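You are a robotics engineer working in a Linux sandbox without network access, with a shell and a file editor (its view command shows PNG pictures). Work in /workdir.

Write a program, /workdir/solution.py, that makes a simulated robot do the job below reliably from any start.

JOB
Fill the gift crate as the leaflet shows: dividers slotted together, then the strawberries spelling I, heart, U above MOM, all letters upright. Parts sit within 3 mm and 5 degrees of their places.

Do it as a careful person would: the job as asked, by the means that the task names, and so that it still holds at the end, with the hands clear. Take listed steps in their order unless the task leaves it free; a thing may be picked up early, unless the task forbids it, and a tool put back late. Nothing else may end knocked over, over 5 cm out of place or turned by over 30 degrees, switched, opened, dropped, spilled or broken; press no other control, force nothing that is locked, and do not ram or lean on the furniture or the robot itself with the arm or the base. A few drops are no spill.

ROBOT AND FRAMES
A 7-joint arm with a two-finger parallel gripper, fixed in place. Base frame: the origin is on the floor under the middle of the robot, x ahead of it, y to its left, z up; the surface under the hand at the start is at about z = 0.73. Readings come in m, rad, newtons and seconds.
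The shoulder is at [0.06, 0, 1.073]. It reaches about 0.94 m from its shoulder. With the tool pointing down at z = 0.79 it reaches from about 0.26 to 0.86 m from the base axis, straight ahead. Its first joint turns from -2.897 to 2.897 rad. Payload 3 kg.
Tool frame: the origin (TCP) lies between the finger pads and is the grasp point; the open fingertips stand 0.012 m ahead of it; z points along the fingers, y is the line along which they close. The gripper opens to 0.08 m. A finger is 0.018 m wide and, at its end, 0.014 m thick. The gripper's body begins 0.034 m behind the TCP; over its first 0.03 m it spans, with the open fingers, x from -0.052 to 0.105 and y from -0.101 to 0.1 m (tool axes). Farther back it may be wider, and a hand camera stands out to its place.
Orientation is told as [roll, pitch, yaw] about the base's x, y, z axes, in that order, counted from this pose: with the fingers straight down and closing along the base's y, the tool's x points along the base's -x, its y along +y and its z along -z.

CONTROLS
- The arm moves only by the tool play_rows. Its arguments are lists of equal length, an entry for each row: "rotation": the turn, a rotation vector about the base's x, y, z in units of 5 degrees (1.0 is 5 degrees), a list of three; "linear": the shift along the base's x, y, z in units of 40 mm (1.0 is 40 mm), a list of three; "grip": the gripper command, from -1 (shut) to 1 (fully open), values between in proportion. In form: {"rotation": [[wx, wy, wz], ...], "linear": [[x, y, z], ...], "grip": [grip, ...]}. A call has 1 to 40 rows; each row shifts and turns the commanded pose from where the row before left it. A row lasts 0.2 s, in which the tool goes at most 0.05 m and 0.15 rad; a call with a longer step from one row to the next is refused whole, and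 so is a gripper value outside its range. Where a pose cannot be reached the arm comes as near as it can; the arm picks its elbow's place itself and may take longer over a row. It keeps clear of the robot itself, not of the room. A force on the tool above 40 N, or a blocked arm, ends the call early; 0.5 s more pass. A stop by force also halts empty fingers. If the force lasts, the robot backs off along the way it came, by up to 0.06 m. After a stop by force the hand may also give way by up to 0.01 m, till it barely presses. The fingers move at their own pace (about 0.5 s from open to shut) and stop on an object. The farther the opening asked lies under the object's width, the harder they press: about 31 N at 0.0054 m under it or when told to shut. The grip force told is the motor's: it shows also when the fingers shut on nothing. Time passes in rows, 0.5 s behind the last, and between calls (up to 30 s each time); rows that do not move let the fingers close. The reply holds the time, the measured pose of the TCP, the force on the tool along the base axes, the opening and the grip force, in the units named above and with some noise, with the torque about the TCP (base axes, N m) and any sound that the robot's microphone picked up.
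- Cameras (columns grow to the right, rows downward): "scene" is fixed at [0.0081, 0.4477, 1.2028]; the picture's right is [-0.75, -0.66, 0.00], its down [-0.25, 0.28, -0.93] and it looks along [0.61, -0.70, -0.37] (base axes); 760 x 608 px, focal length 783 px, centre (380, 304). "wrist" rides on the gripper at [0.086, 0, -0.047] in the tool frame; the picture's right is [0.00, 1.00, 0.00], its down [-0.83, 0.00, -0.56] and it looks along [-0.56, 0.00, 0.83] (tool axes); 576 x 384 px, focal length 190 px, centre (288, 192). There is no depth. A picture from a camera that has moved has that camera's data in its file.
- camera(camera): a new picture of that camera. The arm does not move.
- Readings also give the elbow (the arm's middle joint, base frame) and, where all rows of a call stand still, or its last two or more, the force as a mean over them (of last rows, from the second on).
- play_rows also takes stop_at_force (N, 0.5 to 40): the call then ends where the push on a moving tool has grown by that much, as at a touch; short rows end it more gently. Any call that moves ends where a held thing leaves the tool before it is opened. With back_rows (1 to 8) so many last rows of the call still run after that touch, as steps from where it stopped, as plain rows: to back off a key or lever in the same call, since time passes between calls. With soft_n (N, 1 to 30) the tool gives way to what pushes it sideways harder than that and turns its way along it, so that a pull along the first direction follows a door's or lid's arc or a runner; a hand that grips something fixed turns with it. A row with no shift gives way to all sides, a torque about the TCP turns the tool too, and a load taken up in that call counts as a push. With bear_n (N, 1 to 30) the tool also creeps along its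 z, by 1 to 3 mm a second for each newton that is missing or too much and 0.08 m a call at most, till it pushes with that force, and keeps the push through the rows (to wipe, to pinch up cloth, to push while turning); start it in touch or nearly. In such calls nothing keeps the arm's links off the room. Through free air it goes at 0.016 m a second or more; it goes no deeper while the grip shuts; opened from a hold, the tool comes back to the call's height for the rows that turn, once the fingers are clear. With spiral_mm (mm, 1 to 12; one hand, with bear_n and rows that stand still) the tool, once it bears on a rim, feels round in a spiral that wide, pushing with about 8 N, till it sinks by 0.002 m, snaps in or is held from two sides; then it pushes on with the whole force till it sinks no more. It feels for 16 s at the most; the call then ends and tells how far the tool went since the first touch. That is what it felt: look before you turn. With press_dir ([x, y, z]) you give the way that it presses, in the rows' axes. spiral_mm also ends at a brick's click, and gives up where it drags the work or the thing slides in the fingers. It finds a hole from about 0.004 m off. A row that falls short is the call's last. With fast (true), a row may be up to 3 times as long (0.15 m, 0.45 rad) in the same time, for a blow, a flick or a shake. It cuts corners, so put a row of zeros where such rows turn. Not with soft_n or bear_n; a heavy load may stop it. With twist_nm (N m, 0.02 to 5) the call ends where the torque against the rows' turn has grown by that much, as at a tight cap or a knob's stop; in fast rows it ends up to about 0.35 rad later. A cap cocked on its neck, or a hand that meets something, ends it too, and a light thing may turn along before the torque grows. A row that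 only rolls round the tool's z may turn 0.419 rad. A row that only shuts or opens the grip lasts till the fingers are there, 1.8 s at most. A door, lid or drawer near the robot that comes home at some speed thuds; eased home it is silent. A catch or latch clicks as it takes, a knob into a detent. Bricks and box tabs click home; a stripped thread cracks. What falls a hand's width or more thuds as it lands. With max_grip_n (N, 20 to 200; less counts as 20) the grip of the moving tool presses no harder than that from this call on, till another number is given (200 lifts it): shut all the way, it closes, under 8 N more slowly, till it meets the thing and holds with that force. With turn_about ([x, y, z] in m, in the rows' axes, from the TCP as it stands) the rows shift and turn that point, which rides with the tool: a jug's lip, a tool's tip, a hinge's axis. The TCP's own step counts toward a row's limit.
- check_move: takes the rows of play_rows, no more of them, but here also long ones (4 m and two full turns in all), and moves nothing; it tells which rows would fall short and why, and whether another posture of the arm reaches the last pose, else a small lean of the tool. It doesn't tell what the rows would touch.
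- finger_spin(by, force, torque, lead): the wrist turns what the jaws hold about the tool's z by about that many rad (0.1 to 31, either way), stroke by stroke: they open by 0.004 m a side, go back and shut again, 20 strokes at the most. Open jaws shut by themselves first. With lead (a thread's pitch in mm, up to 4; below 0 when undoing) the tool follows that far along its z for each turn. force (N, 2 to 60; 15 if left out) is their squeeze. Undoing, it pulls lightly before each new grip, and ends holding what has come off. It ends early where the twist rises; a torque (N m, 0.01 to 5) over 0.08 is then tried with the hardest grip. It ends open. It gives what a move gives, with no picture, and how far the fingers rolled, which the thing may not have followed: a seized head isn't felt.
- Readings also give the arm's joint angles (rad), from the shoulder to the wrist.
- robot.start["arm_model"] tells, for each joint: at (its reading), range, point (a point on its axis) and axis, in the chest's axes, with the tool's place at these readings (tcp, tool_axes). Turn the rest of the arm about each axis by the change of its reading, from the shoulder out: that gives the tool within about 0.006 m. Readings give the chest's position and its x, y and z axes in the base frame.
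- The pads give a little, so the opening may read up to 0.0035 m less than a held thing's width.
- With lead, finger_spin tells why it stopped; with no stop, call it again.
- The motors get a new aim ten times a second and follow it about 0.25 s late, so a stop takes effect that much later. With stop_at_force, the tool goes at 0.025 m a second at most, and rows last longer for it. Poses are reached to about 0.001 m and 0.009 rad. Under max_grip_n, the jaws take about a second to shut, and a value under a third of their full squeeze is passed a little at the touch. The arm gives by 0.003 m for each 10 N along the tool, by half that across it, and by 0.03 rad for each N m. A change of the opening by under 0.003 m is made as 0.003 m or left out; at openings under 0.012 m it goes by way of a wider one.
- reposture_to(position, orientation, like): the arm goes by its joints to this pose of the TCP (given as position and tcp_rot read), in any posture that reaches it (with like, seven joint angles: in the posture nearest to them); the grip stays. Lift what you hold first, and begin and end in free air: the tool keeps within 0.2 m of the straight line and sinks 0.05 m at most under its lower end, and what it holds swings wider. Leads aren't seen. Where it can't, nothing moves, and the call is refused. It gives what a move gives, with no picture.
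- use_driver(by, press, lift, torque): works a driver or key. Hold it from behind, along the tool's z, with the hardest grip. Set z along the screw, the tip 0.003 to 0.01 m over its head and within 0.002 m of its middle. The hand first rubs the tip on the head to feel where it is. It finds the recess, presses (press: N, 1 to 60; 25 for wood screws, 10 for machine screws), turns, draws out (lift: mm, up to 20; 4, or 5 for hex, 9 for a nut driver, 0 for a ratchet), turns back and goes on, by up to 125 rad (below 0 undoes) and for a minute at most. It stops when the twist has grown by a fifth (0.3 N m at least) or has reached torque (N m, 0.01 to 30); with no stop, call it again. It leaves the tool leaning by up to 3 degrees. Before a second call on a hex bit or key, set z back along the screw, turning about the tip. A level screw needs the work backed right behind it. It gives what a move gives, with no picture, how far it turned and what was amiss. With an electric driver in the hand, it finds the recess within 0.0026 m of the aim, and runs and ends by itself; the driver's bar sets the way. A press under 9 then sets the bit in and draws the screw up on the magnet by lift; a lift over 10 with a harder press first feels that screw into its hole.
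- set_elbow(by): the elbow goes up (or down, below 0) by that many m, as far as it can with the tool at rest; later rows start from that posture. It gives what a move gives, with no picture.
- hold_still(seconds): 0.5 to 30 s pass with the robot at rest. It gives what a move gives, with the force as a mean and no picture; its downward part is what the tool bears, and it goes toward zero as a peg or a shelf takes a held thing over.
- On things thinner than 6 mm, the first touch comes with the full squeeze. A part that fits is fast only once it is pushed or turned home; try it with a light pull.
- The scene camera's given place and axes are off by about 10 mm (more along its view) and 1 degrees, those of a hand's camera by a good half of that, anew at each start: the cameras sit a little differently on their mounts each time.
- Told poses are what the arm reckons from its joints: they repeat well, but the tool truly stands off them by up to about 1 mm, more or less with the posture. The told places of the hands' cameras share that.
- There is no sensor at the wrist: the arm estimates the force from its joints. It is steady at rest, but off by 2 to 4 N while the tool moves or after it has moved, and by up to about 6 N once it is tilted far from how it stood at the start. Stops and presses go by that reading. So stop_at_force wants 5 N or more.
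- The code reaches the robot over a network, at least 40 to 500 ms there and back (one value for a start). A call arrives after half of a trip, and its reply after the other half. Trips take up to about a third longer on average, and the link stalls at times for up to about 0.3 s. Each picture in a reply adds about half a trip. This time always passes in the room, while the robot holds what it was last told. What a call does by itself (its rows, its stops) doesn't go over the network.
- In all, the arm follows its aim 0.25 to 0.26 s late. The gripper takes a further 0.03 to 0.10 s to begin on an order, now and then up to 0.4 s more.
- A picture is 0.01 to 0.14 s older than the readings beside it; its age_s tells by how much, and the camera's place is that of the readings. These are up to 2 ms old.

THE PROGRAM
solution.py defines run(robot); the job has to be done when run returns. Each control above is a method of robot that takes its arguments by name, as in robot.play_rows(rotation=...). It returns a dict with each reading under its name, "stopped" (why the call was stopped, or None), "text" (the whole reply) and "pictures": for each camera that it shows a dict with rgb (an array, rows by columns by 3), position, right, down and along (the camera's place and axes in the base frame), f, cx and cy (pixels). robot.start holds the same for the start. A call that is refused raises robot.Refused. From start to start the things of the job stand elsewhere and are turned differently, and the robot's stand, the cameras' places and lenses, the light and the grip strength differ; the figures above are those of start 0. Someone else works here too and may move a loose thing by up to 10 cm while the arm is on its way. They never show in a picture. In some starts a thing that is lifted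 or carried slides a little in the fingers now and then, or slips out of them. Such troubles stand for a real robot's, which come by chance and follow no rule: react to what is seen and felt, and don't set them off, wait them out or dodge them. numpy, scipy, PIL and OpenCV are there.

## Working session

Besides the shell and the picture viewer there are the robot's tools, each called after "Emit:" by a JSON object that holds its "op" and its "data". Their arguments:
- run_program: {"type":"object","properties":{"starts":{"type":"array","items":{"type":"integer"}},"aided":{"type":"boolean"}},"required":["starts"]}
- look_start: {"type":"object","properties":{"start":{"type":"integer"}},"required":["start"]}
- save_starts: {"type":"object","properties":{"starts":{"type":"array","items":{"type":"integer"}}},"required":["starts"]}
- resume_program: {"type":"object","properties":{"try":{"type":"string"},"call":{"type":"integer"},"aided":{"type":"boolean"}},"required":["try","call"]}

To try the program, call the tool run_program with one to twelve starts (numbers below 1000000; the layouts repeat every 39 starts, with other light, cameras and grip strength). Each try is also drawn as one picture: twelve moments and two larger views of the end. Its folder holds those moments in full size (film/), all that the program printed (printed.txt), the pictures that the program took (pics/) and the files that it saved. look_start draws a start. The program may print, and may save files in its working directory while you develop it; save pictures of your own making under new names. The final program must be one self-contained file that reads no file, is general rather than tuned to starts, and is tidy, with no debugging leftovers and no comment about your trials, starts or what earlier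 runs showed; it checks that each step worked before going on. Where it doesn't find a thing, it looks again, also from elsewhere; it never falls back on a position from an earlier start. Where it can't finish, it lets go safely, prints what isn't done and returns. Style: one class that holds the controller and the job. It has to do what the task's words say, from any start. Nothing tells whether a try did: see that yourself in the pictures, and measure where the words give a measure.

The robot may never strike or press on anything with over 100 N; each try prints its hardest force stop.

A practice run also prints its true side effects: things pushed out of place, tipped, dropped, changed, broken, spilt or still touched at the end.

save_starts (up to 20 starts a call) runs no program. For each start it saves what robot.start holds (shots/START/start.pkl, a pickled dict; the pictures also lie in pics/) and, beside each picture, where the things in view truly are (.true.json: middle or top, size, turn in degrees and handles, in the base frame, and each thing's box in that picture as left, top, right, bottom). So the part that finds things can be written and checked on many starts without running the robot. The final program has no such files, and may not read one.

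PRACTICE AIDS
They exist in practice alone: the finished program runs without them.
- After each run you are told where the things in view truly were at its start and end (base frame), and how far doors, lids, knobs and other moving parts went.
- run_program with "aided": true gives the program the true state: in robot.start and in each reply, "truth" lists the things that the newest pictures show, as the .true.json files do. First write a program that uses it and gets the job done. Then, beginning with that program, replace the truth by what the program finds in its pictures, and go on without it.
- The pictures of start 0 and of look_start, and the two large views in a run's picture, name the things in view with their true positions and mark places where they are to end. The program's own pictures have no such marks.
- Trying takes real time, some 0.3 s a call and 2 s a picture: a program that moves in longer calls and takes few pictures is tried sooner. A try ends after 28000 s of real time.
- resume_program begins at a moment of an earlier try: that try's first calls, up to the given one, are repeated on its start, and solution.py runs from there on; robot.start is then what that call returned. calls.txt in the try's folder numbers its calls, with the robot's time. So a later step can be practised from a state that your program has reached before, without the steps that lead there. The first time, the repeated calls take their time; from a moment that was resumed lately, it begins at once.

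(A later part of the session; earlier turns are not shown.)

```bash
cd /workdir; cat src/c_vision.py
```

```text
# ---------------------------------------------------------------- pictures

def make_view(picture, mount=np.eye(4)):
    """A picture with its camera; mount is the camera's true pose within its told one."""
    axes = np.array([picture[key] for key in ("right", "down", "along")], float).T
    told = frame(Rotation.from_matrix(axes).as_matrix(), picture["position"])
    image = np.asarray(picture["rgb"], np.float32)
    logs = np.log(cv2.GaussianBlur(image, (0, 0), 0.7) + 10)
    chroma = logs[..., ::2] - logs[..., 1:2]
    green = (chroma.max(2) < -0.01) & (logs[..., 1] > 4)
    table = np.median(logs[green], axis=0) if green.sum() > 500 else np.median(logs, axis=(0, 1))
    return SimpleNamespace(
        image=image, light=logs.mean(2) - table.mean(), chroma=chroma - (table[::2] - table[1]),
        told=told, pose=told @ mount, focal=float(picture["f"]), screens=[], slopes={},
        centre=np.array([picture["cx"], picture["cy"]]) - 0.5, size=np.array(image.shape[1::-1]))


def screened(view, things):
    """The same view, in which these things are known to hide what lies behind them."""
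    screens = view.screens + [(thing.pose, thing.shape.boxes) for thing in things]
    return SimpleNamespace(**{**vars(view), "screens": screens})


def project(view, points):
    """Pixels of points given in the camera's frame."""
    return points[..., :2] / np.maximum(points[..., 2:], 1e-3) * view.focal + view.centre


def sample(image, pixels, how=cv2.INTER_LINEAR):
    grid = pixels.reshape(len(pixels), -1, 2).astype(np.float32)
    return cv2.remap(image, grid, None, how).reshape(pixels.shape[:-1] + image.shape[2:])


def in_sight(view, pose, points):
    """Which of a thing's points are in the picture and behind none of the view's screens."""
    local = apply(inv(view.pose) @ pose, points)
    pixels = project(view, local)
    seen = (local[:, 2] > 0.02) & (pixels > 4).all(1) & (pixels < view.size - 5).all(1)
    for place, boxes in view.screens:
        back = inv(place)
        seen &= ~blocked(apply(back @ pose, points), (back @ view.pose)[:3, 3], boxes)
    return seen


def berry_edges(shape, camera):
    """The egg's outline and both flanks of the letter's strokes, as this camera sees them."""
    local = apply(camera, shape.body)
    hull = cv2.convexHull((local[:, :2] / local[:, 2:]).astype(np.float32), returnPoints=False)
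    ring = shape.body[hull[:, 0]]
    ring = np.vstack([ring, ring[:1]])
    eye = inv(camera)[:3, 3]
    rays = unit(ring - eye)
    run = np.r_[0, np.cumsum(norm(np.diff(rays, axis=0), axis=1))]
    even = np.linspace(0, run[-1], 64, endpoint=False)
    outline = np.stack([np.interp(even, run, ring[:, k]) for k in range(3)], -1)
    ahead = unit(np.roll(outline, -1, 0) - np.roll(outline, 1, 0))
    bare = (outline[:, 2] > 10 * MM) & (outline[:, 1] < 18.5 * MM)
    sight = unit(shape.points - eye)
    facing = (sight * shape.normals).sum(1) < -0.3
    stroke, direction = shape.points[facing], shape.directions[facing]
    aside = 1.2 * MM * unit(np.cross(direction, sight[facing]))
    points = np.vstack([outline[bare], stroke + aside, stroke - aside])
    directions = np.vstack([ahead[bare], direction, -direction])
    signs = np.r_[np.zeros(bare.sum()), np.full(2 * len(stroke), -shape.letter_sign)]
    free = norm(points[:, None] - shape.points, axis=2).min(1) > 1.1 * MM
    return points[free], directions[free], signs[free]


def visible_edges(view, shape, pose):
    """Edge points of a thing with their pixels, normals and the sign of the step in brightness
    along the normal (0 where either may be)."""
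    camera = inv(view.pose) @ pose
    if shape.body is None:
        own = ~blocked(shape.points, inv(camera)[:3, 3], shape.boxes)
        points, directions, signs = shape.points[own], shape.directions[own], np.zeros(own.sum())
    else:
        points, directions, signs = berry_edges(shape, camera)
    pixels = project(view, apply(camera, points))
    ahead = project(view, apply(camera, points + MM * directions)) - pixels
    scale = view.focal * MM / np.maximum(apply(camera, points)[:, 2], 1e-3)
    seen = in_sight(view, pose, points) & (norm(ahead, axis=1) > 0.15 * scale)
    return points[seen], pixels[seen], unit(ahead[seen, ::-1] * [1, -1]), signs[seen]


def match_edges(view, shape, pose, reach):
    """Looks for the picture's edges within reach (pixels) of the model's."""
    points, pixels, normals, signs = visible_edges(view, shape, pose)
    if not len(points):
        return SimpleNamespace(points=points, pixels=pixels, normals=normals, signs=signs,
                               offsets=signs, weights=signs)
    steps = np.arange(-reach - 1, reach + 1.01, 0.5)
    tangents = normals[:, ::-1] * [1, -1]
    grid = (pixels[:, None, None] + steps[:, None, None] * normals[:, None, None]
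            + np.array([[-1], [0], [1]]) * tangents[:, None, None])
    colours = sample(view.image, grid, cv2.INTER_CUBIC).mean(2)
    change = colours[:, 2:] - colours[:, :-2]
    strength = np.where(signs[:, None] == 0, norm(change, axis=2), signs[:, None] * change.sum(2) / 1.7)
    before, here, after = strength[:, :-2], strength[:, 1:-1], strength[:, 2:]
    steps = steps[2:-2]
    merit = np.where((here > before) & (here >= after), here, 0) / (1 + (steps / (0.6 * reach)) ** 2)
    best = np.arange(len(points)), merit.argmax(1)
    bend = np.minimum(before[best] - 2 * here[best] + after[best], -1e-6)
    offsets = steps[best[1]] + np.clip(0.25 * (before[best] - after[best]) / bend, -0.5, 0.5)
    weights = np.clip((here[best] - 4) / 8, 0, 1) * (merit[best] > 0)
    return SimpleNamespace(points=points, pixels=pixels + offsets[:, None] * normals,
                           normals=normals, signs=signs, offsets=offsets, weights=weights)


def edge_equations(view, match, camera, softness):
    """Misfits of matched edges, their robust weights, and how they change with a twist of the
    thing and with a twist of the camera."""
    local = apply(camera, match.points)
    misfit = ((project(view, local) - match.pixels) * match.normals).sum(1)
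    pull = np.c_[match.normals, -(match.normals * local[:, :2]).sum(1) / local[:, 2]]
    pull *= view.focal / local[:, 2:]
    own = pull @ camera[:3, :3]
    weights = match.weights / (1 + (misfit / softness) ** 2)
    return misfit, weights, np.c_[own, np.cross(match.points, own)], -np.c_[pull, np.cross(local, pull)]


def fit(views, shape, pose, freedom, reaches=(4, 3, 2, 2), prior=None):
    """Refines a pose on the edges in the views. Freedom tells how far (mm, degrees, in the
    thing's axes) it is expected to lie from the prior pose. The quality is the share of the
    model's edges that the pictures bear out."""
    prior = pose if prior is None else prior
    stiffness = np.diag(1 / (np.array(freedom) * [MM, MM, MM, DEG, DEG, DEG]) ** 2)
    for reach in reaches:
        matches = [match_edges(view, shape, pose, reach) for view in views]
        for _ in range(4):
            normal, drive = stiffness.copy(), -stiffness @ to_twist(inv(prior) @ pose)
            for view, match in zip(views, matches):
                misfit, weights, slope, _ = edge_equations(view, match, inv(view.pose) @ pose, reach / 4)
                normal += slope.T @ (slope * weights[:, None])
                drive -= slope.T @ (misfit * weights)
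            pose = pose @ from_twist(np.linalg.solve(normal, drive))
    matches = [match_edges(view, shape, pose, 2) for view in views]
    good = np.concatenate([m.weights * (np.abs(m.offsets) < 0.9) for m in matches])
    letter = np.concatenate([m.signs != 0 for m in matches])
    points = np.vstack([m.points for m in matches])
    return SimpleNamespace(shape=shape, pose=pose, matches=matches, points=points, good=good,
                           quality=good.sum() / max(len(good), 30),
                           letter=good[letter].sum() / max(letter.sum(), 10))


def slope_images(view, blur):
    """Slopes of the brightness and of the colour, as a vector and as a tensor, kept below one."""
    if blur not in view.slopes:
        smooth = cv2.GaussianBlur(np.dstack([view.light, view.chroma]), (0, 0), blur)
        gx, gy = (cv2.Sobel(smooth, cv2.CV_32F, *order) * blur / 8 for order in ((1, 0), (0, 1)))
        xx, xy, yy = (gx * gx).sum(2), (gx * gy).sum(2), (gy * gy).sum(2)
        size = xx + yy + 0.04 ** 2
        view.slopes[blur] = (np.dstack([gx[..., 0], gy[..., 0]]) / np.sqrt(size)[..., None],
                             np.dstack([xx - yy, 2 * xy]) / size[..., None])
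    return view.slopes[blur]


def level_grid(radius, step):
    line = np.arange(-(radius // step), radius // step + 1) * step
    return np.array([(x, y, 0) for x in line for y in line if np.hypot(x, y) <= radius])


def search(view, shape, poses, radius, keep=1):
    """Shifts each pose over a level grid and returns those whose edges agree best."""
    distance = max((inv(view.pose) @ poses[0])[2, 3], 0.05)
    step = max(1.2 * distance / view.focal, radius / 12)
    vector, tensor = slope_images(view, 1.0 if step < 2 * distance / view.focal else 2.0)
    shifts, ranked = level_grid(radius, step), []
    for pose in poses:
        points, _, normals, signs = visible_edges(view, shape, pose)
        if len(points) < 20:
            continue
        every = slice(None, None, 1 + len(points) // 150)
        points, (nx, ny), signs = points[every], normals[every].T, signs[every]
        pixels = project(view, apply(inv(view.pose) @ pose, points) + (shifts @ view.pose[:3, :3])[:, None])
        merit = (sample(tensor, pixels) * np.c_[nx * nx - ny * ny, 2 * nx * ny]).sum(2)
        if signs.any():
            merit = np.where(signs == 0, merit, signs * (sample(vector, pixels) * np.c_[nx, ny]).sum(2))
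        merit = merit.sum(1) / (len(points) + 10)
        ranked.append((merit.max(), frame(None, shifts[merit.argmax()]) @ pose))
    return [pose for _, pose in sorted(ranked, key=lambda entry: -entry[0])[:keep]]


def from_above(view, image, z, step):
    """The image laid on the level plane at z within the arm's reach, and each cell's place."""
    x, y = np.meshgrid(np.arange(0.0, 1.05, step), np.arange(-0.95, 0.95, step), indexing="ij")
    places = np.dstack([x, y, 0 * x + z])
    local = apply(inv(view.pose), places)
    pixels = np.where(local[..., 2:] > 0.02, project(view, local), -9)
    return sample(image, pixels), places


def disc_mean(image, radius):
    x, y = np.mgrid[-int(radius):int(radius) + 1, -int(radius):int(radius) + 1]
    disc = (np.hypot(x, y) <= radius).astype(np.float32)
    return cv2.filter2D(image, -1, disc / disc.sum())


def peaks(view, merit, places, least, spacing, count):
    """The places of the highest peaks that are in sight and about within the arm's reach."""
    high = (merit > least) & (norm(places[..., :2] - SHOULDER[:2], axis=2) < 0.97)
    places = places[high][np.argsort(-merit[high])]
    places, found = places[in_sight(view, np.eye(4), places)], []
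    while len(found) < count and len(places):
        found.append(places[0])
        places = places[norm(places - places[0], axis=1) > spacing]
    return found


def woodness(view):
    return np.clip((view.chroma[..., 0] - view.chroma[..., 1] - 0.25) / 0.15, 0, 1)


def greenness(view):
    return np.clip((0.11 - view.chroma[..., 0]) / 0.05, 0, 1) * (view.chroma[..., 1] > -0.12)


def best_of(fits):
    return max(filter(None, fits), key=lambda found: found.quality, default=None)


def distinct(fits, spacing):
    """The fits from best to worst, without those that lie on a better one."""
    kept = []
    for found in sorted(fits, key=lambda each: -each.quality):
        if all(apart(found.pose, other.pose) > spacing for other in kept):
            kept.append(found)
    return kept


def find_crate_near(view, pose, radius, calibrated=True):
    """Before the camera is calibrated, the crate may also seem to stand too high or too low."""
    heights = [0] if calibrated else np.arange(-20, 21, 4) * MM
    freedom = (30, 30, 0.5, 0.1, 0.1, 20) if calibrated else (30, 30, 10, 2, 2, 20)
    poses = [pose @ level(0, 0, z, yaw * DEG) for z in heights for yaw in (-2, 0, 2)]
    return best_of(fit([view], CRATE, start, freedom, (5, 3, 2, 2))
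                   for start in search(view, CRATE, poses, radius, keep=1 if calibrated else 6))


def find_crate(view, calibrated=True):
    wood, places = from_above(view, woodness(view), TABLE_Z + CRATE_HEIGHT / 2, 5 * MM)
    fits = []
    for x, y, _ in peaks(view, disc_mean(wood, 14) - 0.5 * disc_mean(wood, 30), places, 0.3, 0.07, 5):
        poses = [level(x, y, TABLE_Z, yaw) for yaw in np.arange(0, 180, 4) * DEG]
        fits += [find_crate_near(view, start, 15 * MM, calibrated)
                 for start in search(view, CRATE, poses, 30 * MM, keep=2)]
        if fits and fits[-1] and best_of(fits).quality > 0.85:
            break
    return best_of(fits)


def find_leaflet(view, near):
    """The leaflet's front edge has paper behind it, and bare table before it and at its ends."""
    along = np.linspace(-0.2, 0.2, 41)
    paper = [(x, 6 * MM, 10 * MM) for x in along]
    bare = [(x, -8 * MM, 0) for x in along] + [(x, y * MM, 0) for x in (-0.23, 0.23) for y in range(0, 30, 4)]
    paper += [(x, y * MM, 1.77 * y * MM) for x in (-0.204, 0.204) for y in range(8, 100, 8)]
    green = greenness(view)
    white = (1 - green) * (1 - woodness(view)) * (view.light > -0.15)
    shifts, best = level_grid(0.2, 6 * MM), (0.55, None)
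    for yaw in np.arange(-44, 45, 2) * DEG:
        pose = level(*near[:2], TABLE_Z, azimuth(near) - np.pi / 2 + yaw)
        merit = sum(sample(image, project(view, apply(inv(view.pose), apply(pose, points) + shifts[:, None]))).mean(1)
                    for image, points in ((white - green, paper), (green - white, bare))) / 2
        if merit.max() > best[0]:
            best = merit.max(), frame(None, shifts[merit.argmax()]) @ pose
    return best[1]


def find_divider_near(view, pose, radius):
    """An upright divider that stands about at this pose; its length tells which kind it is."""
    fits = {}
    for shape in (LONG, SHORT):
        for start in search(view, shape, [pose @ level(0, 0, 0, yaw * DEG) for yaw in (-2, 0, 2)], radius):
            fits[shape.name] = fit([view], shape, start, (10, 10, 0.5, 0.5, 0.3, 5), (3, 2, 2))
    found = fits.get(LONG.name)
    if found:
        ends = [found.good[side * found.points[:, 0] > SHORT.length / 2 + 3 * MM] for side in (1, -1)]
        if min(end.mean() if len(end) else 1 for end in ends) < 0.55:
            found = fits.get(SHORT.name)
    return found if found and found.quality > 0.7 else None


def find_rack(view, crate):
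    wood, places = from_above(view, woodness(view), TABLE_Z + RACK_TOP, 5 * MM)
    wood *= (np.abs(apply(inv(crate), places)[..., :2]) > CRATE_HALF + 15 * MM).any(2)
    fits = []
    for x, y, _ in peaks(view, disc_mean(wood, 11) - 0.5 * disc_mean(wood, 26), places, 0.2, 0.06, 4):
        poses = [level(x, y, TABLE_Z, yaw) for yaw in np.arange(0, 180, 3) * DEG]
        fits += [fit([view], RACK, start, (30, 30, 0.5, 0.1, 0.1, 20), (5, 3, 2, 2))
                 for start in search(view, RACK, poses, 45 * MM, keep=3)]
    return best_of(fits)


def colour_misfit(shape, chroma, light):
    """Squared distance from a berry's colour, in units of its usual spread."""
    spread = 0.045 + 0.09 * np.abs(shape.colour[:2])
    return (((chroma - shape.colour[:2]) / spread) ** 2).sum(-1) + ((light - shape.colour[2]) / 0.4) ** 2


def likeness(view, shape, pose):
    """How well the picture shows the berry's letter on its coat, from 0 to 1."""
    camera = inv(view.pose) @ pose
    pixels = []
    for points, normals in ((shape.coat, shape.coat_normals), (shape.points, shape.normals)):
        facing = (unit(inv(camera)[:3, 3] - points) * normals).sum(1) > 0.35
        pixels.append(project(view, apply(camera, points[facing & in_sight(view, pose, points)])))
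    if min(map(len, pixels)) < 8:
        return 0.0
    coat, letter = (sample(view.light, each) for each in pixels)
    own = colour_misfit(shape, sample(view.chroma, pixels[0]), coat) < 14
    even = own & (np.abs(coat - np.median(coat)) < 0.45)
    contrast = np.clip(shape.letter_sign * (letter - coat[:, None]) / 0.25, -1, 1).mean()
    return max(contrast, 0) * min(1, even.mean() / 0.9)


def fit_berry(view, shape, pose, freedom=(8, 8, 3, 2, 2, 15), prior=None):
    found = fit([view], shape, pose, freedom, (3, 2, 2, 2), prior)
    found.quality *= likeness(view, shape, found.pose)
    return found


def find_berry_near(view, shape, place, radius):
    """An upright berry near this place, whichever way it is turned."""
    poses = [level(*place, yaw) for yaw in np.arange(0, 360, 10) * DEG]
    starts = [search(view, shape, poses[k:k + 6], radius) for k in range(0, 36, 6)]
    return best_of(fit_berry(view, shape, start[0]) for start in starts if start)


def roundness(view, z, step):
    """For each level place, how much of a berry-sized ring of edges lies around it."""
    colours, _ = from_above(view, np.dstack([view.light, 2 * view.chroma]), z, step)
    gx, gy = (cv2.Sobel(colours, cv2.CV_32F, *order) / 8 for order in ((1, 0), (0, 1)))
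    xx, xy, yy = (gx * gx).sum(2), (gx * gy).sum(2), (gy * gy).sum(2)
    size = xx + yy + 0.05 ** 2
    y, x = np.mgrid[-12:13, -12:13]
    ring = np.exp(-((np.hypot(x, y) * step - 21 * MM) / (5 * MM)) ** 2)
    angle = 2 * np.arctan2(y, x)
    return (cv2.filter2D((xx - yy) / size, -1, ring * np.cos(angle))
            + cv2.filter2D(2 * xy / size, -1, ring * np.sin(angle))) / ring.sum()


def find_berries(view, wanted):
    """The likeliest upright berries in the view, no more of each kind than are wanted."""
    z, step, berries = TABLE_Z + 2 * MM, 2.5 * MM, []
    rings = np.clip(roundness(view, z + BERRY_AXIS, step), 0, 0.4)
    for shape in BERRIES:
        count, fits = sum(each is shape for each in wanted), []
        likely = np.exp(-colour_misfit(shape, view.chroma, view.light) / 6).astype(np.float32)
        likely, places = from_above(view, likely, z + BERRY_AXIS, step)
        for x, y, _ in peaks(view, disc_mean(likely, 5.5) * rings, places, 0.03, 0.03, 6):
            if sum(found.quality > SURE for found in fits) >= count:
                break
            found = find_berry_near(view, shape, (x, y, z), 14 * MM)
            fits = distinct(fits + [found] * bool(found and found.quality > 0.3), 20 * MM)
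        berries += fits[:count]
    return distinct(berries, 20 * MM)


def solve_mount(views, matches, crate):
    """The camera's mount and the crate's pose that explain all views of the crate at once, with
    the worst view's misfit in pixels."""
    mount, start = np.eye(4), level(*crate[:2, 3], TABLE_Z, yaw_of(crate))
    stiffness = np.diag(1 / (np.array([6, 6, 6, 1, 1, 1, 50, 50, 0.3, 0.1, 0.1, 20])
                             * np.tile([MM, MM, MM, DEG, DEG, DEG], 2)) ** 2)
    for softness in (30, 10, 3, 1, 1, 0.5, 0.5, 0.5):
        normal, worst = stiffness.copy(), 0.0
        drive = -stiffness @ np.r_[to_twist(mount), to_twist(inv(start) @ crate)]
        for view, match in zip(views, matches):
            misfit, weights, own, camera = edge_equations(view, match, inv(view.told @ mount) @ crate, softness)
            slope = np.c_[camera, own]
            normal += slope.T @ (slope * weights[:, None])
            drive -= slope.T @ (misfit * weights)
            worst = max(worst, np.percentile(np.abs(misfit[match.weights > 0.5]), 70))
        step = np.linalg.solve(normal, drive)
        mount, crate = mount @ from_twist(step[:6]), crate @ from_twist(step[6:])
    return mount, crate, worst
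```

```bash
cd /workdir; cat src/d_job.py
```

```text
# ---------------------------------------------------------------- what the arm can do

PLACES = [SimpleNamespace(shape=shape, within=level(x * MM, y * MM, CRATE_FLOOR, yaw * DEG))
          for shape, x, y, yaw in (
              (LONG, 0, 0, 0), (SHORT, -28, 0, 90), (SHORT, 28, 0, 90),
              (BERRY_I, -56, 34, 0), (BERRY_HEART, 0, 34, 0), (BERRY_U, 56, 34, 0),
              (BERRY_M, -56, -34, 0), (BERRY_O, 0, -34, 0), (BERRY_M, 56, -34, 0))]
TRAVEL_Z = TABLE_Z + 88 * MM
HOVER = 48 * MM
BERRY_OPENING = 50 * MM
DIVIDER_OPENING = 22 * MM


def wrist_turn(hand):
    """The hand's yaw as the last joint has to make it."""
    return wrap(yaw_of(hand) - azimuth(hand[:3, 3]) - 45 * DEG) + 45 * DEG


def reachable(hand, margin=6 * MM):
    axis = hand[:3, 2]
    flange = hand[:3, 3] + 0.207 * axis
    inward = SHOULDER - flange
    wrist = flange + 0.088 * unit(inward - axis * (inward @ axis))
    return 0.27 < norm(wrist - SHOULDER) < 0.7194 - margin and abs(wrist_turn(hand) - 45 * DEG) < 155 * DEG


def between(start, goal, step, swing):
    """Poses from start to goal, a row apart, that turn the way round which the wrist can go."""
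    ends = []
    for hand in (start, goal):
        lean = to_twist(hand @ level(0, 0, 0, -yaw_of(hand)))[3:]
        ends.append(np.r_[hand[:3, 3], lean, azimuth(hand[:3, 3]) + wrist_turn(hand)])
    span = ends[1] - ends[0]
    count = int(max(norm(span[:3]) / step, (norm(span[3:6]) + abs(span[6])) / swing)) + 1
    return [frame(turn(*each[3:6]) @ turn(z=each[6]), each[:3]) for each in np.linspace(*ends, count + 1)[1:]]


def outward(point):
    return np.array([np.cos(azimuth(point)), np.sin(azimuth(point)), 0])


def pulled_in(hand, by):
    return frame(None, -by * outward(hand[:3, 3])) @ hand


def within_reach(hand):
    return pulled_in(hand, max(0, norm(hand[:2, 3] - SHOULDER[:2]) - 0.785))


def clearance(hand, opening, things):
    """The least gap between the hand and the table or any of the things."""
    boxes = hand_boxes(opening)
    corners = np.array([np.where(ends, boxes[:, 1], boxes[:, 0]) for ends in product((0, 1), repeat=3)])
    gaps = [gap_to_boxes(apply(inv(hand) @ thing.pose, thing.shape.solid), boxes)
            for thing in things if apart(thing.pose, hand) < 0.4]
    return min(gaps + [apply(hand, corners)[..., 2].min() - TABLE_Z - 4 * MM])


def holds(shape):
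    """Ways to hold a part, as the hand's pose in the part's frame, each with its cost."""
    if shape.body is None:
        aside = -3 * MM if shape is LONG else 17 * MM
        return [(0, level(0, 0, DIVIDER_HEIGHT, yaw) @ level(aside, 0, 0)) for yaw in (0, np.pi)]
    ways = []
    for pitch, roll, yaw in product(range(-30, 31, 5), range(-20, 21, 5), (90, -90)):
        rotation = turn(y=roll * DEG) @ turn(x=pitch * DEG) @ turn(z=yaw * DEG)
        hand = frame(rotation, (0, BERRY_WIDEST, BERRY_AXIS)) @ level(0, 0, FINGERTIP - 0.5 * MM)
        ways.append((np.hypot(pitch, 1.3 * roll) + 2 * (yaw < 0), hand))
    return sorted(ways, key=lambda way: way[0])


# ---------------------------------------------------------------- controller and job

class GiftCrateJob:
    """A step that doesn't work raises RuntimeError; the job then frees the hand, looks and tries again."""

    def __init__(self, robot):
        self.robot = robot
        self.read(robot.start)
        self.aim, self.opening = self.hand, 0.08
        self.told_camera = inv(self.hand) @ make_view(robot.start["pictures"]["wrist"]).told
        self.mount, self.calibrated = np.eye(4), False
        self.crate = self.rack = self.leaflet = self.held = None
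        self.loose, self.filled = [], []

    # ------------------------------------------------------------ moving

    def read(self, reply):
        self.hand = frame(Rotation.from_euler("xyz", reply["tcp_rot"]).as_matrix(), reply["position"])
        self.width = reply["grip_width"]

    def play(self, poses, **options):
        """Takes the hand through the poses, one to a row. Tells why it was stopped, if it was."""
        for first in range(0, len(poses), 40):
            chain = [self.aim] + poses[first:first + 40]
            steps = list(zip(chain, chain[1:]))
            reply = self.robot.play_rows(
                rotation=[(to_twist(b @ inv(a))[3:] / (5 * DEG)).tolist() for a, b in steps],
                linear=[((b - a)[:3, 3] / 0.04).tolist() for a, b in steps],
                grip=[self.opening / 0.04 - 1] * len(steps), **options)
            self.read(reply)
            stopped = reply["stopped"] or ("out of reach" if "out of reach" in reply["text"] else None)
            if stopped:
                self.aim = self.hand
                return stopped
            self.aim = chain[-1] @ from_twist(0.4 * to_twist(inv(chain[-1]) @ self.hand))
        return None

    def path(self, goals, step, swing=0.14):
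        poses = [self.aim]
        for goal in goals:
            poses += between(poses[-1], goal, step, swing)
        return poses[1:]

    def move(self, *goals, step=30 * MM):
        poses = self.path(goals, step)
        stopped = self.play(poses + poses[-1:])
        if stopped:
            raise RuntimeError(f"a move was stopped: {stopped}")

    def feel(self, *goals, force=8):
        """Goes slowly through the goals until something is touched. Tells how far is left to go."""
        self.play(self.path(goals, 4 * MM, 0.02), stop_at_force=force)
        return (inv(goals[-1]) @ self.hand)[2, 3]

    def settle(self, goal, within):
        for _ in range(3):
            if apart(self.hand, goal) < within:
                break
            self.aim = self.hand
            self.move(goal)

    def set_grip(self, opening, **options):
        self.opening = opening
        self.play([self.aim] * 2, **options)

    def travel(self, goal):
        """Up, across and down to the goal, drawing back from the leaflet where that is in the way."""
        up, over = (raised(hand, max(0, TRAVEL_Z - hand[2, 3])) for hand in (self.aim, goal))
        leaflet = [self.leaflet] if self.leaflet else []
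        for back in (0, 0.04, 0.08, 0.14):
            goals = [up] + [pulled_in(hand, back) for hand in (up, over) if back] + [over, goal]
            if all(clearance(hand, 0.08, leaflet) > 5 * MM for hand in self.path(goals, 0.02)):
                break
        self.move(*goals, step=(25 if self.held else 40) * MM)

    # ------------------------------------------------------------ looking

    def look(self):
        view = make_view(self.robot.camera(camera="wrist")["pictures"]["wrist"], self.mount)
        view.hand = view.told @ inv(self.told_camera)
        view.screens = [(view.hand, finger_boxes(self.width, (1 if self.calibrated else 7) * MM))]
        return screened(view, [self.leaflet] if self.leaflet else [])

    def look_over(self, point, z, ahead=0.0, turned=0.0, pitch=0.0):
        hand = level(*point[:2], z, azimuth(point) + turned * DEG) @ frame(turn(y=pitch * DEG), (ahead, 0, 0))
        hand = within_reach(hand)
        while clearance(hand, 0.08, [self.leaflet] if self.leaflet else []) < 10 * MM:
            hand = pulled_in(hand, 0.02)
        self.travel(hand)
        return self.look()

    def sweep(self):
        """Views of the whole table, from the middle outward."""
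        for bearing, turned in product((10, -20, 40, -45, 65), (0, 60)):
            point = SHOULDER + 0.6 * np.array([np.cos(bearing * DEG), np.sin(bearing * DEG), 0])
            yield self.look_over(point, TABLE_Z + 0.24, turned=turned)

    def contents(self):
        return [SimpleNamespace(shape=place.shape, pose=self.crate.pose @ place.within) for place in self.filled]

    def things(self, but=None):
        known = [self.crate, self.leaflet] + self.contents() + self.loose
        return [thing for thing in known if thing and thing is not but]

    def note_crate(self, found):
        """The crate is the same when turned half round; the message keeps the direction it had."""
        if not found or found.quality < 0.7:
            return False
        heading = yaw_of(self.crate.pose) if self.filled else azimuth(found.pose[:3, 3]) - 80 * DEG
        if abs(wrap(yaw_of(found.pose) - heading)) > np.pi / 2:
            found.pose = found.pose @ level(0, 0, 0, np.pi)
        self.crate = found
        return True

    def see_crate(self, view):
        """Finds the crate in this view, where it last was or elsewhere."""
        if self.held:
            view = screened(view, [SimpleNamespace(shape=self.held.shape, pose=view.hand @ self.held.pose)])
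        if self.crate:
            near = screened(view, self.contents() + self.loose)
            if self.note_crate(find_crate_near(near, self.crate.pose, 12 * MM, self.calibrated)):
                return True
        return self.note_crate(find_crate(view, self.calibrated))

    def locate_crate(self):
        """A view from high over the crate."""
        for _ in range(3):
            if self.crate:
                view = self.look_over(self.crate.pose[:3, 3], TABLE_Z + 0.22, -0.04)
                if self.see_crate(view):
                    return view
            if not any(self.see_crate(view) for view in self.sweep()):
                break
        raise RuntimeError("the crate was not found")

    def calibrate(self):
        """Finds how the camera sits on the hand from views of the crate from several sides."""
        views, matches = [], []
        for z, ahead, turned, pitch in ((0.11, 0, 0, 0), (0.08, 0, -90, 0), (0.11, -0.04, -30, -20),
                                        (0.12, 0.02, 30, 20), (0.08, 0, 90, 0), (0.08, 0, 150, 0)):
            view = self.look_over(self.crate.pose[:3, 3], TABLE_Z + z, ahead, turned, pitch)
            found = find_crate_near(view, self.crate.pose, 25 * MM, calibrated=False)
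            if found and found.quality > 0.65:
                views.append(view)
                matches += found.matches
                self.mount, self.crate.pose, misfit = solve_mount(views, matches, self.crate.pose)
        self.calibrated = len(views) >= 5 and misfit < 1.2
        if not self.calibrated:
            self.mount = np.eye(4)
            raise RuntimeError("the views of the crate don't agree")

    def see_leaflet(self, view):
        middle = self.crate.pose[:3, 3]
        view.screens = view.screens[:1]
        pose = find_leaflet(view, middle + 0.2 * outward(middle))
        if pose is not None:
            self.leaflet = SimpleNamespace(shape=LEAFLET, pose=pose)

    def missing(self):
        return [place.shape for place in PLACES if not any(place is other for other in self.filled)]

    def note_loose(self, parts):
        """Newly seen parts replace those known at their places, and the oldest of their kind."""
        kept, missing = [], self.missing()
        for part in parts + self.loose:
            room = sum(shape is part.shape for shape in missing) - sum(each.shape is part.shape for each in kept)
            if room > 0 and all(apart(part.pose, each.pose) > 20 * MM for each in kept):
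                kept.append(part)
        self.loose = kept

    def see_berries(self, view):
        seen = find_berries(screened(view, [self.crate] + self.contents()), self.missing())
        sure = [part for part in seen if part.quality > SURE]
        self.note_loose(sure + self.loose + [part for part in seen if part.quality <= SURE])

    def see_dividers(self, view):
        view = screened(view, [self.crate])
        found = find_rack(view, self.crate.pose)
        if found and found.quality > 0.6:
            self.rack = found
            slots = [SimpleNamespace(shape=SHORT, pose=found.pose @ level(0, k * RACK_PITCH, RACK_TOP))
                     for k in (-1, 0, 1)]
            self.note_loose(list(filter(None, (
                find_divider_near(screened(view, [other for other in slots if other is not slot]), slot.pose, 8 * MM)
                for slot in slots))))

    def survey(self, shape):
        """Looks for the loose parts of this kind, from one place after another."""
        see = self.see_dividers if shape.body is None else self.see_berries
        see(self.locate_crate())
        kin = [part for part in self.loose if (part.shape.body is None) == (shape.body is None)]
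        if kin:
            middle = np.mean([part.pose[:3, 3] for part in kin], axis=0)
            see(self.look_over(middle, TABLE_Z + (0.11 if shape.body is None else 0.17), 0.02))
        views = self.sweep()
        while not any(part.shape is shape for part in self.loose):
            view = next(views, None)
            if view is None:
                raise RuntimeError(f"the {shape.name} was not found")
            see(view)

    def see_part(self, view, part):
        """Finds a loose part again from close by."""
        view = screened(view, self.things(but=part))
        if part.shape.body is None:
            starts = search(view, part.shape, [part.pose @ level(0, 0, 0, a * DEG) for a in (-2, 0, 2)], 6 * MM)
            found = best_of(fit([view], part.shape, start, (3, 5, 0.5, 0.5, 0.3, 5), (3, 2, 2)) for start in starts)
        else:
            found = find_berry_near(view, part.shape, part.pose[:3, 3], 14 * MM)
        return found if found and found.quality > SURE else None

    def see_held(self, view):
        """Measures how the held part sits in the fingers."""
        shape, pose = self.held.shape, view.hand @ self.held.pose
        if shape.body is None:
            found = fit([view], shape, pose, (5, 1, 3, 0.3, 5, 1), (6, 4, 3, 2, 2))
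        else:
            found = fit_berry(view, shape, pose, (1, 5, 3, 10, 3, 8))
        self.held.pose = inv(view.hand) @ found.pose
        return found

    # ------------------------------------------------------------ taking and putting

    def plan_hold(self, part, target):
        """The best way to take a part. Second comes whether it can go straight to the target so."""
        opening = DIVIDER_OPENING if part.shape.body is None else BERRY_OPENING
        others, ranked = self.things(but=part), []
        base = part.pose if tilt_of(part.pose) > 8 * DEG else level(*part.pose[:3, 3], yaw_of(part.pose))
        for cost, hold in holds(part.shape):
            hand = base @ hold
            if not (reachable(hand) and reachable(hand @ level(0, 0, HOVER))):
                continue
            gap = min(clearance(hand @ level(0, 0, up), opening, others) for up in (0, HOVER / 2))
            straight = tilt_of(hold) < 6 * DEG and bool(self.goals(part.shape, target, inv(hold)))
            cost += 30 * (not straight) + 10 * max(0, 4 - gap / MM) + abs(wrist_turn(hand) - 45 * DEG) / 2
            ranked.append((cost, hand, straight))
        if not ranked:
            raise RuntimeError(f"the {part.shape.name} is out of reach")
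        return min(ranked, key=lambda entry: entry[0])[1:]

    def goals(self, shape, target, in_hand):
        """The hand's poses that bring a held part to the target; a divider may go in either way round."""
        flips = (0, np.pi) if shape.body is None else (0,)
        hands = [target @ level(0, 0, 0, flip) @ inv(in_hand) for flip in flips]
        return sorted((hand for hand in hands if reachable(hand)), key=lambda hand: abs(wrist_turn(hand) - 45 * DEG))

    def take(self, part, target):
        """Grips a loose part. Tells whether it can go straight to the target in this grip."""
        divider = part.shape.body is None
        self.opening = DIVIDER_OPENING if divider else BERRY_OPENING
        hand, straight = self.plan_hold(part, target)
        for _ in range(4):
            self.travel(hand @ level(0, 0, HOVER))
            found = self.see_part(self.look(), part)
            if not found:
                self.loose = [other for other in self.loose if other is not part]
                raise RuntimeError(f"the {part.shape.name} is no longer where it was")
            part.pose, before = found.pose, hand
            hand, straight = self.plan_hold(part, target)
            shift = to_twist(inv(before) @ hand)
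            if norm(shift[:3]) < 8 * MM and norm(shift[3:]) < 12 * DEG:
                break
        self.move(hand @ level(0, 0, HOVER), hand @ level(0, 0, 30 * MM))
        if self.feel(hand) > 2 * MM:
            raise RuntimeError(f"the fingers met something over the {part.shape.name}")
        self.set_grip(0.0, max_grip_n=200 if divider else 20)
        self.loose = [other for other in self.loose if other is not part]
        if not (1 * MM < self.width < 7 * MM if divider else 28 * MM < self.width < 38 * MM):
            raise RuntimeError(f"the fingers missed the {part.shape.name}")
        self.held = SimpleNamespace(shape=part.shape, pose=inv(self.hand) @ part.pose)
        self.held.pose[1, 3] = 0
        self.move(raised(self.aim, 12 * MM), step=6 * MM)
        return straight

    def let_go(self):
        self.held = None
        self.set_grip(min(self.width + 12 * MM, 0.08))
        self.move(self.aim @ level(0, 0, HOVER), step=15 * MM)

    def aim_at(self, place):
        """Brings the held part over its place, checking part and crate in one picture.
        Returns the hand's pose that seats it."""
        def seating():
            goals = self.goals(place.shape, self.crate.pose @ place.within, self.held.pose)
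            if not goals:
                raise RuntimeError("the place is out of reach in this grip")
            return goals[0]

        for _ in range(4):
            goal = seating()
            self.travel(raised(goal, 32 * MM if place.shape.body is None else 44 * MM))
            view = self.look()
            self.see_held(view)
            if not self.see_crate(view):
                self.locate_crate()
            elif apart(goal, seating()) < 5 * MM:
                return seating()
        raise RuntimeError("the part doesn't come to rest over its place")

    def insert_divider(self, place):
        """One end goes into its slot first and slides up to the wall; the other end then fits too."""
        for _ in range(4):
            seat = self.aim_at(place) @ self.held.pose
            side, half = np.sign(-self.held.pose[2, 0] or 1), place.shape.length / 2
            steps = [seat @ frame(turn(y=side * rise * MM / (2 * half)), (side * (half + shift * MM), 0, lift * MM))
                     @ level(-side * half, 0, 0) @ inv(self.held.pose)
                     for shift, lift, rise in ((-1.5, 29, 18), (-1.5, 15, 18), (1.5, 15, 18), (2.5, 15, 3),
                                               (1.7, 10, 0), (1.7, -1, 0))]
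            self.move(steps[0])
            if self.feel(*steps[1:], force=15) < 4 * MM:
                return self.let_go()
            self.move(raised(self.aim, 30 * MM), step=6 * MM)
        raise RuntimeError("the divider doesn't go into its slots")

    def set_berry(self, place):
        goal = self.aim_at(place)
        lowest = self.crate.pose[2, 3] + CRATE_HEIGHT + FINGERTIP + 1.5 * MM
        goal = raised(goal, max(0, lowest - goal[2, 3]))
        self.move(raised(goal, 30 * MM))
        if self.feel(goal) > 2.5 * MM:
            raise RuntimeError("the berry met something over its cell")
        self.settle(goal, 1 * MM)
        self.let_go()

    def free_spot(self, near):
        """A patch of bare table, as near as may be, where a berry can be taken in any direction."""
        view = self.look_over(near - 0.12 * outward(near), TRAVEL_Z + 0.02)
        bare, places = from_above(view, greenness(view).astype(np.float32), TABLE_Z, 5 * MM)
        room = cv2.distanceTransform((cv2.blur(bare, (3, 3)) > 0.6).astype(np.uint8), cv2.DIST_L2, 5) * 5 * MM
        reach = norm(places[..., :2] - SHOULDER[:2], axis=2)
        spots = places[(room > 55 * MM) & (reach > 0.38) & (reach < 0.75)]
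        if not len(spots):
            raise RuntimeError("no free spot was seen")
        return spots[norm(spots - near, axis=1).argmin()]

    def park(self, target):
        """Sets the held berry down on the table, turned as its place wants, to take it anew."""
        spot = self.free_spot(self.crate.pose[:3, 3] - 0.15 * outward(self.crate.pose[:3, 3]))
        shape = self.held.shape
        for off in sorted(range(-180, 180, 15), key=abs):
            pose = level(*spot, yaw_of(target) + off * DEG)
            hand = pose @ inv(self.held.pose)
            if reachable(hand) and clearance(hand, BERRY_OPENING, self.things()) > 3 * MM:
                break
        self.travel(raised(hand, 15 * MM))
        self.feel(raised(hand, 0.5 * MM), force=6)
        self.let_go()
        self.note_loose([SimpleNamespace(shape=shape, pose=pose)])

    def check(self, place):
        view = self.look()
        if not self.see_crate(view):
            view = self.locate_crate()
        target = self.crate.pose @ place.within
        view = screened(view, self.things())
        if place.shape.body is None:
            found = fit([view], place.shape, target, (2, 1, 3, 1, 2, 1))
        else:
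            found = fit_berry(view, place.shape, target, (4, 4, 1, 3, 3, 8))
        return found, to_twist(inv(target) @ found.pose)

    def fill(self, place):
        if not any(part.shape is place.shape for part in self.loose):
            self.survey(place.shape)
        target = self.crate.pose @ place.within
        part = min((part for part in self.loose if part.shape is place.shape),
                   key=lambda part: norm(part.pose[:2, 3] - SHOULDER[:2]))
        if not self.take(part, target):
            return self.park(target)
        if place.shape.body is None:
            self.insert_divider(place)
        else:
            self.set_berry(place)
        self.check(place)
        self.filled.append(place)

    def recover(self):
        if self.held and self.width > 1 * MM:
            raise SystemExit
        self.held = None
        self.let_go()

    def run(self):
        self.note_crate(find_crate(make_view(self.robot.start["pictures"]["wrist"]), False))
        self.see_leaflet(self.locate_crate())
        self.calibrate()
        self.see_leaflet(self.locate_crate())
        for place in PLACES:
            for _ in range(5):
                if any(place is other for other in self.filled):
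                    break
                try:
                    self.fill(place)
                except RuntimeError as trouble:
                    print(f"{place.shape.name}: {trouble}")
                    self.recover()
        self.locate_crate()


def run(robot):
    GiftCrateJob(robot).run()
```

```bash
cd /workdir; cat dev.py dbg.py build.sh show.py held.py t12.py lg.py base.py
```

```text
import glob,pickle,json,time
for f in sorted(glob.glob('/workdir/src/[a-z]_*.py')): exec(compile(open(f).read(),f,'exec'))
from lg import mont
np.set_printoptions(suppress=True,linewidth=200)
def load(run): return pickle.load(open(f'/workdir/runs/{run}/log.pkl','rb'))
def told(p): return make_view(p).told
def toolpose(r): return frame(Rotation.from_euler('xyz',r['tcp_rot']).as_matrix(),r['position'])
def wviews(L,tags,mount=np.eye(4),margin=6*MM):
    nominal=inv(toolpose(L[0][1]))@told(L[0][1]['pictures']['wrist']); out=[]; w=.08
    for t,r in L:
        w=r.get('grip_width',w)
        if t in tags and 'wrist' in r.get('pictures',{}):
            v=make_view(r['pictures']['wrist'],mount); v.tool=v.told@inv(nominal); v.screens=[(v.tool,finger_boxes(w,margin))]; v.truth=r.get('truth'); v.w=w; out.append(v)
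    return out
def tpose(t):
    T=level(*t['centre'][:2],t['foot_top_z'][0],t['yaw']*DEG)
    return T@level(0,-MM,0) if 'straw' in t['name'] else T
def draw(v,items,sc=2):
    im=cv2.resize(np.clip(255*(v.image/255)**.8,0,255).astype(np.uint8),None,fx=sc,fy=sc,interpolation=cv2.INTER_CUBIC)
    for shape,pose in items:
        m=match_edges(v,shape,pose,2)
        for q,n,o,w in zip(m.pixels,m.normals,m.offsets,m.weights):
            q=(q-o*n+.5)*sc-.5; cv2.circle(im,(int(q[0]*8),int(q[1]*8)),6,(0,255,0) if w>.5 and abs(o)<.9 else (255,0,255),-1,cv2.LINE_AA,3)
    return im
RUNS=['006_start%d'%i for i in (1,2,7,9,12,14,16,21,29,33)]
NAMES={'white':BERRY_I,'red':BERRY_HEART,'pink':BERRY_U,'brown':BERRY_M,'beige':BERRY_O,'long':LONG,'short':SHORT}
NS=SimpleNamespace
U=np.array([MM,MM,MM,DEG,DEG,DEG])
def pviews(run):
    L=load(run); nominal=inv(toolpose(L[0][1]))@told(L[0][1]['pictures']['wrist']); out=[]
    for t,r in L:
        if t=='pic' and 'wrist' in r['pictures']:
            s=r['state']; v=make_view(r['pictures']['wrist'],s['mount']); v.hand=v.told@inv(nominal); v.screens=[(v.hand,finger_boxes(s['width'],MM))]; v.truth=r.get('truth'); v.state=s; out.append(v)
    return out
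SH={s.name:s for s in BERRIES+(LONG,SHORT)}
def crop(v,items,pt,half=40,sc=6):
    c=project(v,apply(inv(v.pose),pt)); im=draw(v,items,sc); im=cv2.copyMakeBorder(im,*[half*sc]*4,0)
    x,y=((c+.5)*sc).astype(int)+half*sc; return im[max(y-half*sc,0):y+half*sc,max(x-half*sc,0):x+half*sc]


# ================= DEV ONLY
import pickle as _pk, time as _tm, traceback as _tb, sys as _sys
_LOG=[]; _TXT=[]; _DEP=[0]; _U=np.array([MM,MM,MM,DEG,DEG,DEG])
def _fmt(x):
    if isinstance(x,np.ndarray) and x.shape==(4,4): return '<%.1f %.1f %.1f y%.1f t%.1f>'%(*(x[:3,3]*1e3),yaw_of(x)/DEG,tilt_of(x)/DEG)
    if isinstance(x,np.ndarray) and x.shape==(6,): return str((x/_U).round(1).tolist())
    if isinstance(x,np.ndarray): return str(x.round(3).tolist()) if x.size<7 else 'arr'
    if isinstance(x,SimpleNamespace):
        if hasattr(x,'image'): return 'view'
        if hasattr(x,'shape'): return x.shape.name+(_fmt(x.pose) if hasattr(x,'pose') else '')+(' q%.2f'%x.quality if hasattr(x,'quality') else '')
        return getattr(x,'name','ns')
    if isinstance(x,(tuple,list)): return '('+', '.join(map(_fmt,x[:9]))+')'
    if isinstance(x,float): return '%.4f'%x
    return str(x)
def _say(s): _TXT.append('  '*_DEP[0]+s)
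class _Proxy:
    def __init__(s,r): s.r=r; s.start=r.start; s.Refused=r.Refused; _LOG.append(('start',r.start)); s.n=0; s.p=0; s.job=None
    def __getattr__(s,name):
        def f(**kw):
            r=getattr(s.r,name)(**kw); s.n+=1; r2=dict(r); j=s.job
            if name=='camera':
                r2['state']=dict(mount=j.mount,crate=j.crate and j.crate.pose,held=j.held and (j.held.shape.name,j.held.pose.copy()),loose=[(p.shape.name,p.pose) for p in j.loose],width=j.width,leaflet=j.leaflet and j.leaflet.pose,filled=[k for k,p in enumerate(PLACES) if any(p is q for q in j.filled)])
                _say('#%d PIC %d'%(s.n,s.p)); s.p+=1
            else:
                t=r['text'].split('\n'); snd=[l for l in t if 'ound' in l or 'heard' in l]
                _say('#%d t%.0f %s rows %d -> %s y%.1f w%.1f gf%.0f F%s %s %s'%(s.n,r['time'],name,len(kw.get('grip',[])),(np.array(r['position'])*1e3).round(1).tolist(),r['tcp_rot'][2]/DEG,r['grip_width']*1e3,r['gripper_force'],np.round(r['force']).tolist(),(r['stopped'] or '')[:60] or ('REACH' if 'reach' in r['text'] else ''),snd or ''))
            _LOG.append(('pic' if name=='camera' else name,r2)); return r
        return f
_QUIET={'read','play','path','move','contents','things','missing','goals','look','note_loose','note_crate','set_grip','is_filled','seating','obstacles'}
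def _wrap(name,fn):
    def g(self,*a,**k):
        _say(name+_fmt(a)); i=len(_TXT); _DEP[0]+=1
        try: r=fn(self,*a,**k)
        except Exception as e: _DEP[0]-=1; _say('!! %s: %r'%(name,e)); raise
        _DEP[0]-=1; x=''
        if name=='see_crate': x=' '+_fmt(self.crate)
        if name in('see_berries','see_dividers'): x=' '+_fmt(self.loose)
        if name=='see_held' and self.held: x=' inhand '+_fmt(to_twist(inv(level(0,0,0,round(yaw_of(self.held.pose)/(np.pi/2))*np.pi/2))@self.held.pose))
        if name=='calibrate': x=_fmt(to_twist(self.mount))
        if name=='see_leaflet': x=_fmt(self.leaflet)
        if r is not None or x:
            if len(_TXT)==i: _TXT[-1]+=' = '+_fmt(r)+x
            else: _say('= '+_fmt(r)+x)
        return r
    return g
for _n,_f in list(vars(GiftCrateJob).items()):
    if callable(_f) and not _n.startswith('_') and _n not in _QUIET and not isinstance(_f,staticmethod): setattr(GiftCrateJob,_n,_wrap(_n,_f))
def run(robot):
    p=_Proxy(robot); t0=_tm.process_time()
    try:
        p.job=GiftCrateJob(p); p.job.run()
    except BaseException: print(_tb.format_exc()[-500:])
    tr=[r for t,r in _LOG if r.get('truth')]
    if tr:
        T=tr[-1]['truth']; c=[t for t in T if t['name']=='gift crate']
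        if c and p.job.crate:
            C=level(*c[0]['centre'][:2],.73,c[0]['yaw']*DEG)
            if abs(wrap(yaw_of(C)-yaw_of(p.job.crate.pose)))>1.5: C=C@level(0,0,0,np.pi)
            o=[]
            for k,pl in enumerate(PLACES):
                b=pl.shape.body is not None; P=C@pl.within@level(0,MM*b,0); key=['long','short','short','white','red','pink','brown','beige','brown'][k]
                c=[t for t in T if t['name'].startswith(key)]
                if not c: o.append(key+'?'); continue
                t=min(c,key=lambda t:norm(np.array(t['centre'][:2])-P[:2,3])); d=apply(inv(P),t['centre'])*1e3; a=wrap(t['yaw']*DEG-yaw_of(P))
                o.append('%.0f,%.0f,%.0f/%.0f%s'%(d[0],d[1],t['foot_top_z'][0]*1e3-736,(a if b else wrap(2*a)/2)/DEG,'t%d'%t['tilt'] if t['tilt'] else ''))
            print('ERR',' '.join(o))
    print('calls',p.n,'pics',p.p,'cpu %.0f'%(_tm.process_time()-t0))
    open('trace.txt','w').write('\n'.join(_TXT)+'\n'); _pk.dump(_LOG,open('log.pkl','wb'))
#!/bin/bash
cd /workdir; cat src/[a-z]_*.py > solution.py; [ "$1" = final ] || cat dbg.py >> solution.py; python -m py_compile solution.py && wc -l solution.py
import sys
from dev import *
run=sys.argv[1]; V=pviews(run); idx=[int(a) for a in sys.argv[2].split(',')]; ims=[]
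for k in idx:
    v=V[k]; im=np.clip(255*(v.image/255)**.8,0,255).astype(np.uint8); ims.append(im)
    if v.truth and len(sys.argv)>3:
        for t in v.truth:
            if any(w in t['name'] for w in sys.argv[3].split(',')): print(k,t['name'],t['centre'],t['yaw'],t['tilt'],t['foot_top_z'],t['size'],'in hand',(apply(inv(v.hand),t['centre'])*1e3).round(1))
mont(ims,3 if len(ims)>4 or len(ims)==3 else 2,'v/a.png',1)
import sys
from dev import *
for run in sys.argv[1:]:
    L=load(run); print(run); line=''; was=False; prev=None
    for k,(t,r) in enumerate(L):
        if 'position' not in r or not r.get('truth'): continue
        H=toolpose(r); held=r['gripper_force']>8
        parts=[x for x in r['truth'] if 'straw' in x['name'] or x['name'].endswith('divider')]
        if not parts: continue
        if held and not was: cur=min(parts,key=lambda x:norm(np.subtract(x['centre'],r['position']))); line=cur['name'][:5]+' #%d'%k
        if held or was:
            c=[x for x in parts if x['name']==cur['name']]
            if c:
                x=min(c,key=lambda x:norm(np.subtract(x['centre'],r['position']))); d=apply(inv(H),x['centre'])*1e3
                a=wrap(4*(x['yaw']*DEG-yaw_of(H)))/4/DEG
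                line+=' %s%.0f,%.0f,%.0f/%.0f t%d w%.1f%s'%('|' if held else '=>',*d,a,x['tilt'],r['grip_width']*1e3,' LOST' if 'left the' in (r['stopped'] or '') else '')
        if was and not held: print('  ',line)
        was=held
    if was: print('  ',line)
import sys
from dev import *
ims=[]
for run in sys.argv[1:]:
  V=pviews(run)
  for k,v in enumerate(V):
    if v.state['held'] and 'berry' in v.state['held'][0]:
        sh=SH[v.state['held'][0]]; pose=v.hand@v.state['held'][1]
        g=fit_berry(v,sh,pose,(1,5,3,10,3,8)); ims.append(crop(v,[(sh,g.pose)],apply(pose,[0,0,.02]),60,3))
        print(run,k,sh.name,round(g.quality,2))
mont(ims[:10],5,'v/a.png')
import pickle,sys,cv2,numpy as np
def pics(run,tag=None,cam='wrist'):
    L=pickle.load(open(f'runs/{run}/log.pkl','rb'))
    return [r['pictures'][cam]['rgb'] for t,r in L if cam in r.get('pictures',{}) and (tag is None or t in tag)]
def mont(ims,cols,out,sc=1):
    ims=[cv2.resize(np.ascontiguousarray(i[...,::-1]),None,fx=sc,fy=sc,interpolation=cv2.INTER_CUBIC if sc>1 else cv2.INTER_AREA) for i in ims]
    h=max(i.shape[0] for i in ims); w=max(i.shape[1] for i in ims)
    ims=[cv2.copyMakeBorder(i,0,h-i.shape[0],0,w-i.shape[1],0) for i in ims]
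    for k,i in enumerate(ims): cv2.putText(i,str(k),(3,14),0,.5,(0,255,255))
    while len(ims)%cols: ims.append(ims[0]*0)
    cv2.imwrite(out,np.vstack([np.hstack(ims[i:i+cols]) for i in range(0,len(ims),cols)]))
import numpy as np, pickle, time
from scipy.spatial.transform import Rotation as Rot
R0=np.diag([-1.,1,-1])
def Rz(a): return Rot.from_rotvec([0,0,a]).as_matrix()
def Ry(a): return Rot.from_rotvec([0,a,0]).as_matrix()
def Rx(a): return Rot.from_rotvec([a,0,0]).as_matrix()
D=np.radians
class B:
    def __init__(s,robot):
        s.r=robot; s.last=robot.start; s.g=1.; s.log=[('start',robot.start)]; s.truth=robot.start.get('truth')
        s.cp,s.cR=s.pose()
    def pose(s):
        return np.array(s.last['position']), Rot.from_euler('xyz',s.last['tcp_rot']).as_matrix()@R0
    def rec(s,tag,r):
        s.last=r if 'position' in r else s.last
        s.log.append((tag,r)); 
        if r.get('truth'): s.truth=r['truth']
        return r
    def go(s,p,R=None,g=None,v=0.04,w=0.14,hold=0,tag='go',**kw):
        if g is not None: s.g=g
        if R is None: R=s.cR
        p=np.array(p,float); p0,Ra=s.cp,s.cR; d=p-p0; rv=Rot.from_matrix(R@Ra.T).as_rotvec()
        n=max(1,int(np.ceil(max(np.linalg.norm(d)/v,np.linalg.norm(rv)/w))))
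        n=min(n,40-hold)
        r=s.r.play_rows(rotation=[list(rv/n/np.radians(5))]*n+[[0,0,0]]*hold,linear=[list(d/n/.04)]*n+[[0,0,0]]*hold,grip=[s.g]*(n+hold),**kw)
        s.rec(tag,r)
        p1,R1=s.pose(); s.cp,s.cR=p,R
        if r['stopped'] or 'out of reach' in r['text']: s.cp,s.cR=p1,R1; print(r['text'].split('\n')[0])
        s.cp=s.cp+.4*(p1-s.cp)
        return r
    def cam(s,c='wrist',tag='cam'):
        return s.rec(tag,s.r.camera(camera=c))
    def save(s):
        pickle.dump(s.log,open('log.pkl','wb'))
```

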